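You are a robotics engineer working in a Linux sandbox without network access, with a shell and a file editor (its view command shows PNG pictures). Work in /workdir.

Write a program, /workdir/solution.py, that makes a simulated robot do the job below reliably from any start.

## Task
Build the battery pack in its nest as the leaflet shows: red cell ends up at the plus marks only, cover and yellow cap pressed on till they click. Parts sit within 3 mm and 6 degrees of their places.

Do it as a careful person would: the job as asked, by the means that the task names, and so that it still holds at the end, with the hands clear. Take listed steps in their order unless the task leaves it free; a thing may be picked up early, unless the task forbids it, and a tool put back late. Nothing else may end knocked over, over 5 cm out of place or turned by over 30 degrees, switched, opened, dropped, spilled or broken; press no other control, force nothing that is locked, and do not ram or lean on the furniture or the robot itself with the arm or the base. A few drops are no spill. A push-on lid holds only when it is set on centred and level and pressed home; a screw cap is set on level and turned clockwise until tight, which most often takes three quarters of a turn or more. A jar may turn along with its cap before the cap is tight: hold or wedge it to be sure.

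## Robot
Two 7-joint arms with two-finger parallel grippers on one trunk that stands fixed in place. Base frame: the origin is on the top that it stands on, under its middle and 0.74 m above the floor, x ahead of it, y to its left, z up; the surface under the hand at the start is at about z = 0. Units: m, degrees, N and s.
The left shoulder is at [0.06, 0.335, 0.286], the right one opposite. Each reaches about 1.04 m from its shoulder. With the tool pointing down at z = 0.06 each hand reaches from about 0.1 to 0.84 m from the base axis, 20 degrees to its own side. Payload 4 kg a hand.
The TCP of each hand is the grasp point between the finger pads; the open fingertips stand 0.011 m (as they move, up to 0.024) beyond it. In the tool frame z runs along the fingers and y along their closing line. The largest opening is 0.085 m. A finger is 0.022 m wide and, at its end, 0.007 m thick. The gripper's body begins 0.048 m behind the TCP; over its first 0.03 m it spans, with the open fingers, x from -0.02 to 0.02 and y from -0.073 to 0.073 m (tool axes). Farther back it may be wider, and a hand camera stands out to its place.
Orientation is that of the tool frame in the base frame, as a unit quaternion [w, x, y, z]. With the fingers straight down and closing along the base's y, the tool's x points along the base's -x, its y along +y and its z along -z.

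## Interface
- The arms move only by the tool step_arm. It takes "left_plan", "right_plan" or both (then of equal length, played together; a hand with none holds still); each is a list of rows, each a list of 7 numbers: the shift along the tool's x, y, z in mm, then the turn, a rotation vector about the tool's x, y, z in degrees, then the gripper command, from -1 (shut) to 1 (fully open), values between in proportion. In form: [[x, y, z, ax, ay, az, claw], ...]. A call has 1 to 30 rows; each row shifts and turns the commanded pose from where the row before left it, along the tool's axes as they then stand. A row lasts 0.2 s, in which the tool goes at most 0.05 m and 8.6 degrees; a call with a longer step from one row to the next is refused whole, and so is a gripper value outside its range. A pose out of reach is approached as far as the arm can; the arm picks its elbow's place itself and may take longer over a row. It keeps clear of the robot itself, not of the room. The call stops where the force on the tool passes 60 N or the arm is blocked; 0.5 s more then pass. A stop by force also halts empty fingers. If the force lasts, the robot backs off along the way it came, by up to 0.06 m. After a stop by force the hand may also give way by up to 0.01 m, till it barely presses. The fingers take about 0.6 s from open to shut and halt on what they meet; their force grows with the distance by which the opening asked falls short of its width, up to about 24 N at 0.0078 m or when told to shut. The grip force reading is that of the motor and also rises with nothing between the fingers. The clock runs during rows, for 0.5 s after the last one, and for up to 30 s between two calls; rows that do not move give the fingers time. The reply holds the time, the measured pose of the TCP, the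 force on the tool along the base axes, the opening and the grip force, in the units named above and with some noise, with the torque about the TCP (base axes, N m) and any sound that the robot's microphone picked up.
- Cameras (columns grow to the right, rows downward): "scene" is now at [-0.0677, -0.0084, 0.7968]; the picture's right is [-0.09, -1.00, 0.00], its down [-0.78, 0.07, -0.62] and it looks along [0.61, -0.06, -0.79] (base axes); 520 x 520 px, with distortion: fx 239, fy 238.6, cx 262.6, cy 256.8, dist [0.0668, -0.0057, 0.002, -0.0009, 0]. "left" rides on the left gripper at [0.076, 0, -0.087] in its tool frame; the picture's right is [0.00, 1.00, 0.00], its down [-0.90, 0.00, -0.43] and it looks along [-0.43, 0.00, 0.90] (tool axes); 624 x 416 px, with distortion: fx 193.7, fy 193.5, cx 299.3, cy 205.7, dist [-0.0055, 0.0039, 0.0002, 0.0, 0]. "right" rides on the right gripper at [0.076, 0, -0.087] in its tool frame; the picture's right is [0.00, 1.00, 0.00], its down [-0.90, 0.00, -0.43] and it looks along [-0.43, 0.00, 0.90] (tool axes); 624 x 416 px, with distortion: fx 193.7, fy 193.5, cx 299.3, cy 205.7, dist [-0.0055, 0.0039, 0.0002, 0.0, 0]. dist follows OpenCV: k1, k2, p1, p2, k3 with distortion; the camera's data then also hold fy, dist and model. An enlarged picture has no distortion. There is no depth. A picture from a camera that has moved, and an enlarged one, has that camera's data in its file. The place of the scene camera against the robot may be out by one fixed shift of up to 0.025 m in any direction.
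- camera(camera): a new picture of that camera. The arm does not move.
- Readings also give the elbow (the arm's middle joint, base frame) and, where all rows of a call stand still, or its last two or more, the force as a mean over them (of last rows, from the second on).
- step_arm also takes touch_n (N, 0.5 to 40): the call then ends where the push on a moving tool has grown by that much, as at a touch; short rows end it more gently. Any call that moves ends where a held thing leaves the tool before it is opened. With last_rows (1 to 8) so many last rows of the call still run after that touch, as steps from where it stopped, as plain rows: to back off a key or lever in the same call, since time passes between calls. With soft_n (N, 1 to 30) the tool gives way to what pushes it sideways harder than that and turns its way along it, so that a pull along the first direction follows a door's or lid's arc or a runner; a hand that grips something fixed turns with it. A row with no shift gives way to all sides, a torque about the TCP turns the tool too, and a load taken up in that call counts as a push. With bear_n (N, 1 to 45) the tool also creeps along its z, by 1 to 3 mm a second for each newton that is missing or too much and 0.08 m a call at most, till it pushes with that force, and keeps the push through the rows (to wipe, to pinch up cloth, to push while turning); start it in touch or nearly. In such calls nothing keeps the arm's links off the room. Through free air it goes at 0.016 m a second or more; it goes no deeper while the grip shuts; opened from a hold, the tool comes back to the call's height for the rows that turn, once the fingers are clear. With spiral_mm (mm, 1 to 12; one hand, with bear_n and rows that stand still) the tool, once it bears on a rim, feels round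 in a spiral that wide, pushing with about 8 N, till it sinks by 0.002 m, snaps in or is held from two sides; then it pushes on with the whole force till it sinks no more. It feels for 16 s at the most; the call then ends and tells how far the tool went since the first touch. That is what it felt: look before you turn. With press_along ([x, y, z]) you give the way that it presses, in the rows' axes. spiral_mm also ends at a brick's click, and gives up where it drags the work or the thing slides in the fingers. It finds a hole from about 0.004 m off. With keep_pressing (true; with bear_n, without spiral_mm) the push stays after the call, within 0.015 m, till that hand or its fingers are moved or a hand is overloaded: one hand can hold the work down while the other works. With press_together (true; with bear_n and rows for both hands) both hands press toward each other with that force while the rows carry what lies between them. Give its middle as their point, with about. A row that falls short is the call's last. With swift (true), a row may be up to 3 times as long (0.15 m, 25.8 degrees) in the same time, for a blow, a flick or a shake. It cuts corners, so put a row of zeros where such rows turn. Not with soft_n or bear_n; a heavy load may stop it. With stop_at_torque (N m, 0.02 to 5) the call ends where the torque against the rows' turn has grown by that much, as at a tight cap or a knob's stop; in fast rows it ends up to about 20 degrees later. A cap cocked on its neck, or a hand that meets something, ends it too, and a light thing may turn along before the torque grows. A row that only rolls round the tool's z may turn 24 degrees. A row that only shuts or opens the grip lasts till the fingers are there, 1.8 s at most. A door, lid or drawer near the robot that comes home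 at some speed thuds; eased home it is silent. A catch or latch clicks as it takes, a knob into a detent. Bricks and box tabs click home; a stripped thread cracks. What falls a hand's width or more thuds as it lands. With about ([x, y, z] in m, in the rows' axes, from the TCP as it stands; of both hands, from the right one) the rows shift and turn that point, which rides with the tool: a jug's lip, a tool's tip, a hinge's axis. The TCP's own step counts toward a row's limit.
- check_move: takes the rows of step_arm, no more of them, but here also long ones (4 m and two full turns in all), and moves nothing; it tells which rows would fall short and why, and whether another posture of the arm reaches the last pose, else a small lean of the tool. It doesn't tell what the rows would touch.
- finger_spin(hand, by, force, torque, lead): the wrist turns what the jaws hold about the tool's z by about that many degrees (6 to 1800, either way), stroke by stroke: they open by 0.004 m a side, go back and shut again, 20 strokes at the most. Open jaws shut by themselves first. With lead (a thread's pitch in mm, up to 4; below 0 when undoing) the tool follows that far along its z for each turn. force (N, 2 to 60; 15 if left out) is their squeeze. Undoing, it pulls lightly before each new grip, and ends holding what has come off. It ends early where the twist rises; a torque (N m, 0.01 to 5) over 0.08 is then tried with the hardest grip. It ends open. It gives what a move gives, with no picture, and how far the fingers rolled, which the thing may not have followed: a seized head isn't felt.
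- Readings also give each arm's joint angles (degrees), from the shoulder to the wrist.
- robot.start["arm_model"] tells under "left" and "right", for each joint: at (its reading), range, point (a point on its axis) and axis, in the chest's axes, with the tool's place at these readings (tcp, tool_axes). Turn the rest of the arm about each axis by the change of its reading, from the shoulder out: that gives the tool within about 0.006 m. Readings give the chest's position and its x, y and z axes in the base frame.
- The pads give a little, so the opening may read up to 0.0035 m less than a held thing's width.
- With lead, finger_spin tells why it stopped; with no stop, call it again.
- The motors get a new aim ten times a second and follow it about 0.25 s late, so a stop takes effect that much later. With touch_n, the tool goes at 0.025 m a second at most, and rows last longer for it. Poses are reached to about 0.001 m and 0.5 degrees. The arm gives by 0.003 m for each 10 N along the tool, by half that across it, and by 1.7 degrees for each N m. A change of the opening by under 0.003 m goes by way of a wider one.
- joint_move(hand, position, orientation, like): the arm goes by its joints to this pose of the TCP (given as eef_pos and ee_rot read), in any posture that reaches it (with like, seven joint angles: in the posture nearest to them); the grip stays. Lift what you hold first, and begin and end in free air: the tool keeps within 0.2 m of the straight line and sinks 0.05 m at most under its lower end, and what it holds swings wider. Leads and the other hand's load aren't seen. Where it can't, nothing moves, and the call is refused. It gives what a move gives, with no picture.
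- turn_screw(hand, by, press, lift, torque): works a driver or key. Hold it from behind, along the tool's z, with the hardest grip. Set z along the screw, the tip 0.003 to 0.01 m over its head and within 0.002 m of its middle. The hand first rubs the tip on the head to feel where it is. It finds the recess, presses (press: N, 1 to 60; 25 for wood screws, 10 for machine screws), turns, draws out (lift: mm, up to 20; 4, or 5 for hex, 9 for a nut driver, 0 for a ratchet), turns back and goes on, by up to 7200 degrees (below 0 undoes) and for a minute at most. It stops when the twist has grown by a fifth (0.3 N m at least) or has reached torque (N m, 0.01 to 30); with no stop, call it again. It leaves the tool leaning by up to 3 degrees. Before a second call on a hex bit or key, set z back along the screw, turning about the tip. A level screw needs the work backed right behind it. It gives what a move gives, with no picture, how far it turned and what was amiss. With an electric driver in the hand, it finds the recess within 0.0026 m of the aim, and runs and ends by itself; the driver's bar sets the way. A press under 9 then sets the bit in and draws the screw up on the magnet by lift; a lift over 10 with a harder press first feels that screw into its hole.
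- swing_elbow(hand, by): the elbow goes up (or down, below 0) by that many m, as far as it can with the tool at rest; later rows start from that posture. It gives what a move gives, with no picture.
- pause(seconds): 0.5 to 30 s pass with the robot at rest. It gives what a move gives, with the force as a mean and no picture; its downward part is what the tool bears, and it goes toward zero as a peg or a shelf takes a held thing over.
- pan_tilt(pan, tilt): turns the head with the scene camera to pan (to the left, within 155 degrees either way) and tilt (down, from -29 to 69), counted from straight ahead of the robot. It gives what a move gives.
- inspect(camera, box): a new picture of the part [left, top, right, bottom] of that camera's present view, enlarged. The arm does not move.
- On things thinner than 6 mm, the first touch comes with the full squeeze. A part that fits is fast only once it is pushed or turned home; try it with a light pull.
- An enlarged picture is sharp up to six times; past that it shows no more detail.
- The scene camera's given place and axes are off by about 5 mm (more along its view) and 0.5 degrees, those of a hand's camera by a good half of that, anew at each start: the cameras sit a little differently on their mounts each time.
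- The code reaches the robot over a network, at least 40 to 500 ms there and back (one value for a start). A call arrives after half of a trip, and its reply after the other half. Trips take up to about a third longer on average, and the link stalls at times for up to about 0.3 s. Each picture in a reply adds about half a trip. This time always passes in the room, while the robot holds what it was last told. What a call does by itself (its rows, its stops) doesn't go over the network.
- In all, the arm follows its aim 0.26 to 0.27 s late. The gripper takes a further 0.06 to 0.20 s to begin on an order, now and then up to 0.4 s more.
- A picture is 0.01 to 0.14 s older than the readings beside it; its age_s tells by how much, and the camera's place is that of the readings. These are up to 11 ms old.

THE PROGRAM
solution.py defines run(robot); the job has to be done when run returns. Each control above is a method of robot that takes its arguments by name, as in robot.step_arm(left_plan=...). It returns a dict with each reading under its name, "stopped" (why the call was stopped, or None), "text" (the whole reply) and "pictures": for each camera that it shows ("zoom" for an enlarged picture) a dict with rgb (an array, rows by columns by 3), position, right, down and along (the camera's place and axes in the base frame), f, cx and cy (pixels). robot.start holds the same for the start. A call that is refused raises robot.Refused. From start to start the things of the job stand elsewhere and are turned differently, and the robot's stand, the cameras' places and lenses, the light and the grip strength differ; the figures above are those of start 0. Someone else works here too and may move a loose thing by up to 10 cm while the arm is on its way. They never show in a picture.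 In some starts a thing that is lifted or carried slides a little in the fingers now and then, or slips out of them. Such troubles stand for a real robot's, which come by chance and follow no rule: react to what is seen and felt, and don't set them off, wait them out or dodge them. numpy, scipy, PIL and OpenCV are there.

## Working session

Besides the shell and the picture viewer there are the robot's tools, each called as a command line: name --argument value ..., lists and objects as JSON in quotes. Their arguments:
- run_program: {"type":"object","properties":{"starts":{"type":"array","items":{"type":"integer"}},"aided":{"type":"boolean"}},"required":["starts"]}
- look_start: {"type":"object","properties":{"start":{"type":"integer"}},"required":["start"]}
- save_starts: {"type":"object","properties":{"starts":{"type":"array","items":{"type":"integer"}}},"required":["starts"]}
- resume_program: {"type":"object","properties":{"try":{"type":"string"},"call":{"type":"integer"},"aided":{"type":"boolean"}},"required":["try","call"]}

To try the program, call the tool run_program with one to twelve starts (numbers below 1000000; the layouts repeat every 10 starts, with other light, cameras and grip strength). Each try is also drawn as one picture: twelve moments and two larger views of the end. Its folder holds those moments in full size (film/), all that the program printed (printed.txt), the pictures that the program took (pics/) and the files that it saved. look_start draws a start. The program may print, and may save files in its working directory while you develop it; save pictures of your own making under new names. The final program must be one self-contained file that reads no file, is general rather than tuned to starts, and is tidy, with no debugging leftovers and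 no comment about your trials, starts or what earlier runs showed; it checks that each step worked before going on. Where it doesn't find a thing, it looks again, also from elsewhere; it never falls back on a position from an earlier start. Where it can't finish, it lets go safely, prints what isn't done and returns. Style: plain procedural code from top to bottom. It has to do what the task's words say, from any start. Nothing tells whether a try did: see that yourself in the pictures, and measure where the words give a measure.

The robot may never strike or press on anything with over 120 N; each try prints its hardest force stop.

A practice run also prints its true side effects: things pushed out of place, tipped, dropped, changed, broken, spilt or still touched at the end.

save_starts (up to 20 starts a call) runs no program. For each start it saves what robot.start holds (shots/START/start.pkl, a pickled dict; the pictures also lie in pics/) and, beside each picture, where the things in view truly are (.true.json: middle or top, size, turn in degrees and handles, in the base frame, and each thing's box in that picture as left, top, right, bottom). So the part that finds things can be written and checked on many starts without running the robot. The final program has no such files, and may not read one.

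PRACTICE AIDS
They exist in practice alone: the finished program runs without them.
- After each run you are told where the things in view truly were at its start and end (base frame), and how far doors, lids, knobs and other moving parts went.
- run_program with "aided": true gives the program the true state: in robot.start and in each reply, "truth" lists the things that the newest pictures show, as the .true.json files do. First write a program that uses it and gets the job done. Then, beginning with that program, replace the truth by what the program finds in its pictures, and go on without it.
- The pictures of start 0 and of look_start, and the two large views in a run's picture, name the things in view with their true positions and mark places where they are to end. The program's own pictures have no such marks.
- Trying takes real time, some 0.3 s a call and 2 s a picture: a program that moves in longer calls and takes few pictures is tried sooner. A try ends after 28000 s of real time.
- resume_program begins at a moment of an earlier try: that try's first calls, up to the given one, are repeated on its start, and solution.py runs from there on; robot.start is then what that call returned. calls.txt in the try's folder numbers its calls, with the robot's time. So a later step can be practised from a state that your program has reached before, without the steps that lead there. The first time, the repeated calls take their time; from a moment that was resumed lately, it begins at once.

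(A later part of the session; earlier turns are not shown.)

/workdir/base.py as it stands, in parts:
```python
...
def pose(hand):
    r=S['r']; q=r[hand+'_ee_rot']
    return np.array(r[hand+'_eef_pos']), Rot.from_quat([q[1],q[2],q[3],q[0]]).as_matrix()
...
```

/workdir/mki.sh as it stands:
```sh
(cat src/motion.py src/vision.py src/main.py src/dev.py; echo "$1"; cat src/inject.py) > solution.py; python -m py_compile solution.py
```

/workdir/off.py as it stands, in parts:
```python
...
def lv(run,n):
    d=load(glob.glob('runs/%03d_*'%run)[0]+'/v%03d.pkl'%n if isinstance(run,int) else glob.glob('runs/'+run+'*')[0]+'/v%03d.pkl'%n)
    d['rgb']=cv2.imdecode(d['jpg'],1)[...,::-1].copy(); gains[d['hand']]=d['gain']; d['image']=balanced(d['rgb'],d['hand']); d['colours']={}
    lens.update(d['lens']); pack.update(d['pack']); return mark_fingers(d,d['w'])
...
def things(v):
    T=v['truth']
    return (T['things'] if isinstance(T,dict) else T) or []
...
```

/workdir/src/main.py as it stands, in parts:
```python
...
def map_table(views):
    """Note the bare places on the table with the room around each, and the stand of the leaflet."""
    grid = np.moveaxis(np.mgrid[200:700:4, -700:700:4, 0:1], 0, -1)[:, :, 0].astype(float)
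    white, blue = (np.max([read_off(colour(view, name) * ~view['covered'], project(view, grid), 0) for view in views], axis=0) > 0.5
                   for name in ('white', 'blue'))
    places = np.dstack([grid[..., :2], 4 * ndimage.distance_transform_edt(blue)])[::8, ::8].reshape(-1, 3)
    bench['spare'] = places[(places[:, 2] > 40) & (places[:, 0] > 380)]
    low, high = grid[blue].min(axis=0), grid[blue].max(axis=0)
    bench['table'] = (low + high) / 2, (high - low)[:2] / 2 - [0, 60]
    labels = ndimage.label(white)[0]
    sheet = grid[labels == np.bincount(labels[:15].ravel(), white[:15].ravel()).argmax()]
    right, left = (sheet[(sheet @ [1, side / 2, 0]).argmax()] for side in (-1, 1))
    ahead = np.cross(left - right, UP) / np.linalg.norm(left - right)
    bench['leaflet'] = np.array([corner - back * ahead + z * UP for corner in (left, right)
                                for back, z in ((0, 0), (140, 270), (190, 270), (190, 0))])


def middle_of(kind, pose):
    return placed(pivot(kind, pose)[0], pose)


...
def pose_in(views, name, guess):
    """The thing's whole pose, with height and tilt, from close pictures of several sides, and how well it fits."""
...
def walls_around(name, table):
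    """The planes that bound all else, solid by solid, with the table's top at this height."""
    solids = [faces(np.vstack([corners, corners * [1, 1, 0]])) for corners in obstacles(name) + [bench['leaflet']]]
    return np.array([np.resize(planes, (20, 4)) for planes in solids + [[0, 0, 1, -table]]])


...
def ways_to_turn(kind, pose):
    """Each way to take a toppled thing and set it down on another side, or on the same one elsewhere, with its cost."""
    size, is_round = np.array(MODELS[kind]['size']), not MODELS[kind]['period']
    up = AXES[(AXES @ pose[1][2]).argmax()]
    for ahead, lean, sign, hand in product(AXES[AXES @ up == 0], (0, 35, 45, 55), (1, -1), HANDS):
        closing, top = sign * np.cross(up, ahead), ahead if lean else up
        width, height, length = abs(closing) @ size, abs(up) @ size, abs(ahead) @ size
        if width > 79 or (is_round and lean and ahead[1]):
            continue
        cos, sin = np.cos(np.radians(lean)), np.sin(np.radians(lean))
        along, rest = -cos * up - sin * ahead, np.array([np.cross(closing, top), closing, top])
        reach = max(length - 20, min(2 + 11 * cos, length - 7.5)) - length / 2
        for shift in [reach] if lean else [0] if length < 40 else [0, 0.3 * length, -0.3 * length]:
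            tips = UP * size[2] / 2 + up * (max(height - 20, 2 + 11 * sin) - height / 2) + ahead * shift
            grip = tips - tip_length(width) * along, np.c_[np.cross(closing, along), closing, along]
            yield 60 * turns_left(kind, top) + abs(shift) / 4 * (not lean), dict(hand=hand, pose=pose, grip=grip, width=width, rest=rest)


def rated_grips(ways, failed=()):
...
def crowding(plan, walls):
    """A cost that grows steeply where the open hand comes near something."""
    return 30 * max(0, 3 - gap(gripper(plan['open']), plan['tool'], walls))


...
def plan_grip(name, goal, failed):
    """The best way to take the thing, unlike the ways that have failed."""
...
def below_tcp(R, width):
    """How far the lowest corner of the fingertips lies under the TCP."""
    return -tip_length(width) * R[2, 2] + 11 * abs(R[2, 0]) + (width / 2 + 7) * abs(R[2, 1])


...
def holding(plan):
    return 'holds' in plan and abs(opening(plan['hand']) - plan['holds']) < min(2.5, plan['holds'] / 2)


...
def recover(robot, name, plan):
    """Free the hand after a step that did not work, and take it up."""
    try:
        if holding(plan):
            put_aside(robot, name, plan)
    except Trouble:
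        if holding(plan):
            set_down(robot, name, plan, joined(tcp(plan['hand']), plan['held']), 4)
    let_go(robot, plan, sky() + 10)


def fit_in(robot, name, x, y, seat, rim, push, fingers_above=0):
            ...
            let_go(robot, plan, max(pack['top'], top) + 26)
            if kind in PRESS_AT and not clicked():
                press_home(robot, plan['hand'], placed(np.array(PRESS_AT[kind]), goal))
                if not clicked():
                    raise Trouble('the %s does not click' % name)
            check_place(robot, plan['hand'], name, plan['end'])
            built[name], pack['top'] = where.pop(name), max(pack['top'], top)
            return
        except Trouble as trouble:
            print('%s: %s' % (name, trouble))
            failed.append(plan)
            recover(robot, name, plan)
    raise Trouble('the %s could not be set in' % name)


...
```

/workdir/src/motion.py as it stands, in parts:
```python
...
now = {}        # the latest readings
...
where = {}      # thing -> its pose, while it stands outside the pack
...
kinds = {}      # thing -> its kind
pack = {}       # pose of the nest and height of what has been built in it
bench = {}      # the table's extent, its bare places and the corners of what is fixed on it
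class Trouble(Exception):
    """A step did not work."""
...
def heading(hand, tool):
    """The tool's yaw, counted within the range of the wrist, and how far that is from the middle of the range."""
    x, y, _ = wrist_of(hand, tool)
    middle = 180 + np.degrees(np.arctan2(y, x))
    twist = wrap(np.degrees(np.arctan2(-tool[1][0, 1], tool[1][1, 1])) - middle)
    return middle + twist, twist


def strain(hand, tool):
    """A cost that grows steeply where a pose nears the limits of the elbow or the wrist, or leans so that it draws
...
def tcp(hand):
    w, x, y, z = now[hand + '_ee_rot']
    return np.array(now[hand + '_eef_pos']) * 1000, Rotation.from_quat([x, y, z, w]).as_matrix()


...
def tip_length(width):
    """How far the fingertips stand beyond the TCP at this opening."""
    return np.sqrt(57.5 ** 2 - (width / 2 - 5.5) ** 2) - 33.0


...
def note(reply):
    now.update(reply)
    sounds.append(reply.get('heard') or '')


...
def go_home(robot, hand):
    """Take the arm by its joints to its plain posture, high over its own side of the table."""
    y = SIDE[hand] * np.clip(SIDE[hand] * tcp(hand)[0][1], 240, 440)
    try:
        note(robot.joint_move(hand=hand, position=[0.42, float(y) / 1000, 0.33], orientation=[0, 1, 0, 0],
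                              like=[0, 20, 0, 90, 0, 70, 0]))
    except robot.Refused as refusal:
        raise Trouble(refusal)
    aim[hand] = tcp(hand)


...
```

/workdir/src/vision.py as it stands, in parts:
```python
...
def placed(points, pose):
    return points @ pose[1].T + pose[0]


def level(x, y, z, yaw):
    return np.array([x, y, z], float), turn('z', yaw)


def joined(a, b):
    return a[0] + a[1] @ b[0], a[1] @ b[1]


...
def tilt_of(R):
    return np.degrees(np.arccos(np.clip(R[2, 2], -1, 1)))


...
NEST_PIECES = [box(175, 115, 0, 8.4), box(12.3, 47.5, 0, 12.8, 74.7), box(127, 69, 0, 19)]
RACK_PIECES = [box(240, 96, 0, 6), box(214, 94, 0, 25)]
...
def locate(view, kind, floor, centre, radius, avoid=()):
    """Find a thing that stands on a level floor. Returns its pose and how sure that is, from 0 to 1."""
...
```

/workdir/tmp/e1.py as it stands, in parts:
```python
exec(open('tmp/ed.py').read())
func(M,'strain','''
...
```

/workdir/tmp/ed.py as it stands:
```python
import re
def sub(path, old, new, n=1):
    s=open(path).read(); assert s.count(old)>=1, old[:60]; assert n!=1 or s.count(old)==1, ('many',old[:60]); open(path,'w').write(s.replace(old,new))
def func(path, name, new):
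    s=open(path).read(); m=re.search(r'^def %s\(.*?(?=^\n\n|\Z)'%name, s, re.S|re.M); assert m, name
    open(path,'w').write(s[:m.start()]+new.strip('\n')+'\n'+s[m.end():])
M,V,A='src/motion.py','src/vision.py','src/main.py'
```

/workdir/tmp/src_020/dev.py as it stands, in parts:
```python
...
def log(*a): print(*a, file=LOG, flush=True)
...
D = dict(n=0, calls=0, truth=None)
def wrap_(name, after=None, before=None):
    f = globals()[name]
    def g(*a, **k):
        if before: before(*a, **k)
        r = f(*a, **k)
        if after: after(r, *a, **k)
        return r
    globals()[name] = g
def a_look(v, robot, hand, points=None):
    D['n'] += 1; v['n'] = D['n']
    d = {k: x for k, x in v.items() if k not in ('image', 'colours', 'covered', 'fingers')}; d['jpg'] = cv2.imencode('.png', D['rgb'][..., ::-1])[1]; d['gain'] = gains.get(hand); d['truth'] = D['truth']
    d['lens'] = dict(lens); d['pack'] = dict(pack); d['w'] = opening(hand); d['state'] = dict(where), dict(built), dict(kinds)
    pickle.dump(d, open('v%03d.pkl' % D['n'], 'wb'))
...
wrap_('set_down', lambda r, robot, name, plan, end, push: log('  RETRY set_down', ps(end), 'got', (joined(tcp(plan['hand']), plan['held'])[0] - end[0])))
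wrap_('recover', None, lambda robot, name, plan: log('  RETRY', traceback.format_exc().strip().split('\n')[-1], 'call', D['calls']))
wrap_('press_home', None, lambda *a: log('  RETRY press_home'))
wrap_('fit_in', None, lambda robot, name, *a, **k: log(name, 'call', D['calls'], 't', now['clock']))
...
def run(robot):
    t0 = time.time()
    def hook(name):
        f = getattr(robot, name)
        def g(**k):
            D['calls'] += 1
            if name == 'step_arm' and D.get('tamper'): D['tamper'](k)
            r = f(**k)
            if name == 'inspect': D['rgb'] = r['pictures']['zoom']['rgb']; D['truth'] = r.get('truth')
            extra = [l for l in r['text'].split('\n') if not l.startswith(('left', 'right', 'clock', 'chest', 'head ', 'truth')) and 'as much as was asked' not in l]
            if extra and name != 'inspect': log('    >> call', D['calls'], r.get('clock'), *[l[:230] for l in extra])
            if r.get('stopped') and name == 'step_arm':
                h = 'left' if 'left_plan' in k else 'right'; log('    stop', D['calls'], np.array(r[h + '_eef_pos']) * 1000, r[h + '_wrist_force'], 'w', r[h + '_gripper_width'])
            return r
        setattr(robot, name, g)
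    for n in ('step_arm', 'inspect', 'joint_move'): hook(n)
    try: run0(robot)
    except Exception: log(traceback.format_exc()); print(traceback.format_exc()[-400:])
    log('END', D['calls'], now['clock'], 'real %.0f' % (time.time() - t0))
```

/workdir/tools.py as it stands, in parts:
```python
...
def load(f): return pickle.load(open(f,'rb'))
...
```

View /workdir/tmp/m.png

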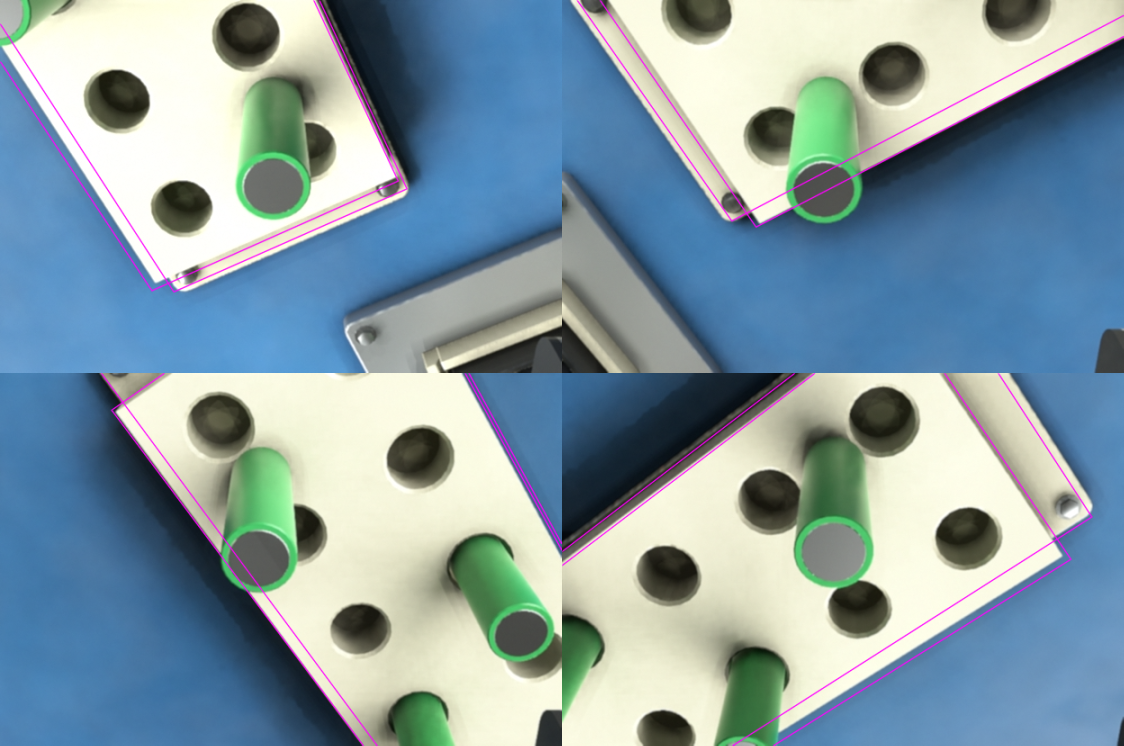

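```bash
cd /workdir && sed -i 's/RACK_PIECES = .*/RACK_PIECES = [box(242, 97, 0, 5.5), box(213, 93, 0, 25)]/' src/vision.py && sed -i 's/\[::8, ::8\]/[::11, ::11]/' src/main.py && sed -i "s/d\['pack'\] = dict(pack);/d['pack'] = dict(pack); d['bench'] = dict(bench);/" src/dev.py && cat > tmp/pi.py <<'E'
exec(open("fd3.py").read())
import pickle
def setstate(v):
    for d,s in zip((where,built,kinds),v['state']): d.clear(); d.update(s)
    if 'bench' in v: bench.update(v['bench'])
    else:
        bench.update({k:pack[k] for k in ('spare','table','leaflet')}); rack=where.pop('rack')
        s=bench['spare']; bench['spare']=s[(((s[:,0]-200)//32+(s[:,1]+700)//32)%2==0)]
        bench['fixed']=[placed(piece, pose) for pose, pieces in ((pack['nest'], NEST_PIECES), (rack, RACK_PIECES)) for piece in pieces]
def mviews(run,n):
    V=[lv(run,k) for k in range(n-3,n+1)]; setstate(V[-1]); name,guess,res=pickle.load(open('runs/%s/m%03d.pkl'%(run,n),'rb')); return V,name,guess,res
def ntruth(v,kind,pose):
    T=things(v)
    if not T: return ''
    c=middle_of(kind,pose); q=min(T,key=lambda q:np.linalg.norm(np.array(q['centre'])*1000-c)); d=np.array(q['centre'])*1000-c
    return 'truth %s tilt %s'%(d.round(1),q.get('tilt')) if np.linalg.norm(d)<25 else ''
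def showplan(p):
    return '%s lean %.0f tw %.0f w %.0f strain %.0f '%(p['hand'],tilt_of(-p['tool'][1]),heading(p['hand'],p['tool'])[1],p['width'],strain(p['hand'],p['tool']))+('' if p['rest'] is None else 'top %s end %s lean %.0f strain %.0f'%(p['rest'][2].astype(int),middle_of(K,p['end']).round(),tilt_of(-joined(p['end'],p['grip'])[1]),strain(p['hand'],joined(p['end'],p['grip']))))
E
cat > tmp/pm.py <<'E'
exec(open('tmp/pi.py').read())
F=sorted(glob.glob('runs/%s*/m*.pkl'%sys.argv[2]))
F=[f for f in F if not ('start49' in f and 25<int(f[-7:-4])<110)]
for f in F[int(sys.argv[1])::2]:
    run,n=f.split('/')[1],int(f[-7:-4]); V,name,g,r=mviews(run,n); K=kinds[name]; t=time.time()
    p,s=pose_in(V,name,g); t1=time.time()
    print(run[-2:],n,name,middle_of(K,p).round(),'tilt %.0f (was %.0f) share %.2f'%(tilt_of(p[1]),tilt_of(r[0][1]),s),ntruth(V[-1],K,p),'%.0fs'%(t1-t))
    if tilt_of(p[1])>45:
      for step in range(4):
        where[name]=p; t1=time.time(); plan=plan_grip(name,joined(pack['nest'],level(0,0,10,0)),[]); print('     ',showplan(plan),'crowd %.0f'%crowding(plan,walls_around(name,-1)),'%.0fs'%(time.time()-t1))
        if plan['rest'] is None or plan['rest'][2,2]==1: break
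        p=plan['end']
E
(OMP_NUM_THREADS=1 python tmp/pm.py 0 020 > tmp/o0 2>&1 & OMP_NUM_THREADS=1 python tmp/pm.py 1 020 > tmp/o1 2>&1; wait; cat tmp/o0 tmp/o1 | sed 's/\. / /g; s/\.\]/]/g; s/\([^ ]\)  */\1 /g')
```

```text
40 24 cell 1 [ 450 -139 22] tilt 64 (was 64) share 0.93 truth [ 0.4 -0.2 0.3] tilt 64 4s
      right lean 29 tw 46 w 18 strain 1 top [0 0 1] end [552 -92 32] lean 35 strain 0 crowd 0 0s
40 61 cell 2 [ 465 -235 56] tilt 0 (was 180) share 0.98 truth [0.2 0.1 0.8] tilt 180 3s
41 51 shell [570 413 9] tilt 175 (was 175) share 0.69 truth [0.3 0.2 2.9] tilt 180 7s
      left lean 5 tw 32 w 56 strain 0 top [ 0 0 -1] end [520 452 12] lean 0 strain 0 crowd 66 1s
      left lean 35 tw -10 w 56 strain 0 top [1 0 0] end [520 516 56] lean 55 strain 0 crowd 0 1s
      left lean 35 tw -16 w 56 strain 0 top [0 0 1] end [488 420 12] lean 55 strain 1 crowd 0 0s
42 20 frame [ 566 -587 8] tilt 0 (was 0) share 0.94 truth [ 0.4 -0 0 ] tilt 0 11s
43 23 cell 1 [ 426 -164 14] tilt 98 (was 98) share 0.94 truth [-0.3 -0.2 -0.6] tilt 98 3s
      right lean 8 tw 68 w 18 strain 1 top [1 0 0] end [552 -92 9] lean 0 strain 1 crowd 0 0s
      right lean 35 tw 126 w 18 strain 1 top [0 0 1] end [552 -92 32] lean 55 strain 0 crowd 0 0s
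44 27 cell 7 [ 459 -158 33] tilt 0 (was 0) share 0.98 truth [-0.2 0.3 0.5] tilt 0 3s
45 28 wide plate [551 161 18] tilt 39 (was 38) share 1.00 truth [ 0.5 9.5 -10.8] tilt 142 3s
48 33 cover [226 301 39] tilt 0 (was 0) share 0.79 9s
48 64 button [552 -4 9] tilt 180 (was 0) share 0.96 3s
      right lean 45 tw 61 w 36 strain 1 top [-1 0 0] end [584 -60 8] lean 45 strain 1 crowd 0 3s
      left lean 55 tw -14 w 36 strain 0 top [0 0 1] end [584 -60 9] lean 35 strain 1 crowd 0 0s
49 120 cap [ 552 -123 6] tilt 0 (was 0) share 1.00 3s
40 36 cell 7 [ 500 -263 47] tilt 19 (was 19) share 0.84 truth [-0.4 -0.5 -0.3] tilt 20 5s
41 43 shell [364 -64 20] tilt 158 (was 169) share 0.59 truth [ 0.2 -0.1 1.3] tilt 158 7s
      right lean 22 tw 35 w 56 strain 0 top [ 0 0 -1] end [ 520 -572 12] lean 0 strain 0 crowd 89 4s
      right lean 35 tw -31 w 56 strain 0 top [1 0 0] end [ 520 -572 56] lean 55 strain 1 crowd 0 0s
      right lean 35 tw 20 w 56 strain 0 top [0 0 1] end [ 520 -572 12] lean 55 strain 1 crowd 0 0s
41 102 cell 4 [533 -34 9] tilt 90 (was 90) share 0.91 truth [-0.5 0.7 0.1] tilt 90 4s
      right lean 0 tw -58 w 18 strain 1 top [1 0 0] end [552 -92 9] lean 0 strain 1 crowd 0 3s
      right lean 35 tw 85 w 18 strain 1 top [0 0 1] end [552 -28 32] lean 55 strain 1 crowd 0 0s
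42 33 shell [ 590 -560 12] tilt 0 (was 0) share 0.54 truth [ 0.4 -0 0 ] tilt 0 8s
43 31 cell 1 [ 465 -161 10] tilt 90 (was 90) share 0.96 truth [-0.2 -0.5 -0.7] tilt 90 3s
      right lean 0 tw 53 w 65 strain 1 top [1 0 0] end [552 -92 9] lean 0 strain 0 crowd 88 0s
      right lean 35 tw 85 w 18 strain 1 top [0 0 1] end [552 -92 32] lean 55 strain 0 crowd 0 0s
44 55 cell 8 [ 510 -161 9] tilt 90 (was 90) share 0.90 truth [-0.8 -0 -0.2] tilt 90 3s
      right lean 0 tw -100 w 65 strain 1 top [1 0 0] end [ 584 -124 9] lean 0 strain 0 crowd 95 1s
      right lean 45 tw -48 w 18 strain 0 top [0 0 1] end [ 584 -124 32] lean 45 strain 0 crowd 0 0s
46 27 button [507 55 9] tilt 0 (was 0) share 0.92 3s
48 45 cover [545 327 35] tilt 105 (was 105) share 0.83 8s
      left lean 47 tw -52 w 78 strain 1 top [-1 0 0] end [488 420 56] lean 45 strain 0 crowd 0 1s
      left lean 55 tw 49 w 56 strain 0 top [0 0 1] end [488 420 39] lean 35 strain 1 crowd 0 0s
49 20 board [465 307 7] tilt 169 (was 169) share 0.90 truth [ 0.2 -0.1 -0.2] tilt 169 8s
      left lean 44 tw 3 w 49 strain 0 top [-1 0 0] end [488 356 52] lean 35 strain 1 crowd 0 0s
      left lean 35 tw -34 w 49 strain 0 top [0 0 1] end [488 356 11] lean 55 strain 1 crowd 0 0s
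```

```bash
cd /workdir && python - <<'E'
exec(open('tmp/ed.py').read())
sub(A,"""            grip = tips - tip_length(width) * along, np.c_[np.cross(closing, along), closing, along]
""","""            grip = tips - tip_length(width) * along, np.c_[np.cross(closing, along), closing, along]
            p, R = joined(pose, grip)
            grip[0][:] += pose[1][2] * max(0, 2 + below_tcp(R, width + 10) - p[2])
""")
sub(A,"    except Trouble as trouble:\n        print('Not finished:', trouble)","    except (Trouble, robot.Refused) as trouble:\n        print('Not finished:', trouble)")
sub(M,"""    try:
        note(robot.joint_move(hand=hand, position=[0.42, float(y) / 1000, 0.33], orientation=[0, 1, 0, 0],
                              like=[0, 20, 0, 90, 0, 70, 0]))
    except robot.Refused as refusal:
        raise Trouble(refusal)
""","""    note(robot.joint_move(hand=hand, position=[0.42, float(y) / 1000, 0.33], orientation=[0, 1, 0, 0], like=[0, 20, 0, 90, 0, 70, 0]))
""")
sub(A,"        except Trouble as trouble:\n            print('%s: %s'","        except (Trouble, robot.Refused) as trouble:\n            print('%s: %s'")
sub(A,"    except Trouble:\n        if holding(plan):","    except (Trouble, robot.Refused):\n        if holding(plan):")
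E
for s in 46 49; do sed -n '/^TOPPLE spring/,/^TOPPLE OK spring/p' runs/020_start$s/log.txt | grep -v ">>\|stop" | cut -c1-150; done; for r in runs/019_*; do sed -n '/^spring call/,/^button call/p' $r/log.txt | grep "hold\|inserted\|after" | cut -c1-130 | sed 's/  */ /g' | tr '\n' '|'; echo; done
```

```text
TOPPLE spring
  locate v32 spring [515.6 415.5   4. ][0. 0. 0.] 0.65
  locate v33 spring [515.2 415.6   4. ][0. 0. 0.] 0.88
  picked left psi 180 grip [ 4.  0. 28.] held [-4.   0.  27.4] w 10.9 f 39.6 lean 0
  INJECT topple spring [ -0.  -0. -31.][ 0. 65.  0.]
spring call 109 t 239.8
  locate v35 spring [535.3 126.3   0. ][0. 0. 0.] 0.68
  locate v36 spring [535.2 126.7   0. ][0. 0. 0.] 0.79
  picked left psi 135 grip [ 4.  0. 28.] held [-5.6  0.  27.9] w 10.8 f 39.5 lean 0
  hold v38 [-0.  -0.2  0.3] [-0.  -0.2  0. ] 0.84  truth-est [-10.3 -45.3 -30.3] tilt 0
  inserted [-1.1 -0.4 -0.3][-0.1  0.2 -0.2]
  after v39 [-0.7 -0.2  0. ][ 0.   0.  -0.2] 0.60
TOPPLE OK spring
TOPPLE spring
  locate v105 spring [517.1 157.9   4. ][0. 0. 0.] 0.74
  locate v106 spring [516.8 158.1   4. ][0. 0. 0.] 0.99
  picked left psi 180 grip [ 4.  0. 28.] held [-3.7  0.  27.2] w 10.8 f 37.6 lean 0
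  INJECT topple spring [  0.   0. -31.][ 0. 65.  0.]
spring call 295 t 783.8
  locate v108 spring [ 537.3 -113.     0. ][0. 0. 0.] 0.84
  locate v109 spring [ 537.6 -112.9    0. ][0. 0. 0.] 0.91
  picked left psi 135 grip [ 4.  0. 28.] held [ 4.5  0.  28.3] w 10.6 f 36.3 lean 0
  hold v111 [ 0.  -0.1  0.1] [-0.   0.1 -0. ] 0.91  truth-est [ -4.6 -46.2 -35.4] tilt 0
  inserted [ 0.1  0.1 -0.7][ 0.1 -0.2  0.2]
  after v112 [-0.2  0.3  0. ][ 0.   0.  -0.6] 0.53
TOPPLE OK spring
 hold v73 [-0.4 0.1 0.5] [ 0. -0.8 0. ] 0.80 truth-est [ 0.2 -14.9 -27.2] tilt 0| inserted [-0.5 -0.4 -2.4][-0.3 0.2 -0. ]| after v74 [-1.3 0.6 0. ][ 0. 0. -0.6] 0.56|

 hold v69 [-0.1 0.1 0.2] [-0.1 0.2 0. ] 0.84 truth-est [ 1. -11.4 -25.9] tilt 0| inserted [ 0.4 -0.3 -1.1][ 0. -0.2 -0.2]| after v70 [-1.5 -0.1 0. ][ 0. 0. -0.4] 0.52|
 hold v73 [-0.9 -0. 1.7] [-0. 0.8 0. ] 0.86 SLID truth-est [ 1. -11.2 -24.4] tilt 0| inserted [ 0.7 -0.7 -2.2][-0.1 -0. 0.1]| after v74 [-0.8 -0.4 0. ][0. 0. 0.6] 0.58|

 hold v88 [-0.5 0.1 0.8] [ 0. 0.1 -0. ] 0.82 truth-est [ -0.7 -10.9 -25.8] tilt 0| inserted [-0.9 0.1 -1.3][ 0.2 0.1 -0. ]| after v89 [-1.5 -0.2 0. ][0. 0. 1.2] 0.62|
 hold v69 [-0.4 0. 0.6] [-0. -0.2 0. ] 0.81 truth-est [ 0.6 -11. -26.1] tilt 0| inserted [-0.6 -0.4 -0.9][-0.2 0. 0. ]| after v70 [-0.9 -0.5 0. ][0. 0. 0.2] 0.58|
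 hold v90 [-2.8 -0.1 3.7] [-0. 3. 0.] 0.87 SLID truth-est [ 3.7 -13.3 -21.8] tilt 0| inserted [-1.5 -0.3 1.3][-0.1 -0.2 0.1]| after v91 [-0.4 0. 0. ][ 0. 0. -0.6] 0.50|
 hold v69 [-0.1 0. 0.2] [-0. -0.1 0. ] 0.84 truth-est [ -0.9 -10.6 -26.1] tilt 0| inserted [-0.1 -1.2 -1.9][ 0.1 -0.2 -0.1]| after v70 [-1.4 -1.2 0. ][0. 0. 0.4] 0.47|
 hold v69 [-2.4 0.1 4.4] [-0. 1.5 0.1] 0.91 SLID truth-est [ 1.1 -13.3 -22.6] tilt 0| hold v70 [-0.2 0. 0.6] [-0. 0.5 0. ] 0.91 truth-est [ 1.1 -12.4 -22.9] tilt 0| inserted [ 1.2 0.2 -2.2][0.1 0.3 0. ]| after v71 [-1.1 0.3 0. ][ 0. 0. -0.9] 0.48|
 hold v76 [-1.6 0. 3. ] [-0. 1.4 0. ] 0.78 SLID truth-est [ -0.5 -13.2 -23.5] tilt 0| hold v77 [-3.4 0. 6. ] [ 0. 1.8 -0. ] 0.76 SLID truth-est [ 0.2 -14.6 -17.1] tilt 0| inserted [-0.8 -0.4 -0.6][-0.2 -0.1 -0. ]|
 hold v77 [-1.1 -0. 1.8] [ 0.1 0.4 -0. ] 0.80 SLID truth-est [ -0.7 -11.5 -25.5] tilt 0| hold v78 [-0.2 0. 0.3] [ 0.1 0.1 -0. ] 0.80 truth-est [ 0.8 -11.1 -22. ] tilt 0| inserted [-0.3 0.8 -2.6][0.1 0.3 0.1]| after v79 [-1. 0.6 0. ][ 0. 0. -0.1] 0.45|
```

```bash
cd /workdir && python - <<'E'
exec(open('tmp/ed.py').read())
Dv='src/dev.py'
sub(Dv,"wrap_('press_home'","wrap_('go_home', None, lambda robot, hand: D['calls'] > 2 and log('  RETRY go_home', hand, np.array(now[hand + '_joint angles']).round()))\nwrap_('press_home'")
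sub(Dv,"if not l.startswith(('left', 'right', 'clock', 'chest', 'head ', 'truth'))","if not l.startswith(('left', 'right', 'clock', 'chest', 'head ', 'truth', 'stops so far', 'hardest press'))")
sub(Dv,"lambda robot, name, plan: log('  RETRY', traceback.format_exc().strip().split('\\n')[-1], 'call', D['calls'])","lambda robot, name, plan: log('  RETRY', traceback.format_exc().strip().split('\\n')[-1], 'call', D['calls'], *((tcp(plan['hand'])[0].round(), np.array(now[plan['hand'] + '_joint angles']).round()) if 'short' in traceback.format_exc() else ()))")
sub(Dv,"    for n in ('step_arm', 'inspect', 'joint_move'): hook(n)","    for n in ('step_arm', 'inspect', 'joint_move'): hook(n)\n    D['final'] = 1")
E
sh mki.sh "SALT=1; P_BUILD=1; P_DROP=0.14; N_TOPPLE=0; NAMES=[]"; python - <<'E'
exec(open('/workdir/tmp/pi.py').read())
v=lv('020_start47',4); print(locate(v,'cap',0,np.array([420,v['eye'][1]]),300))
E
```

```text
((array([ 458.78, -398.55,    0.  ]), array([[-0.29, -0.96,  0.  ],
       [ 0.96, -0.29,  0.  ],
       [ 0.  ,  0.  ,  1.  ]])), np.float64(1.0))
```

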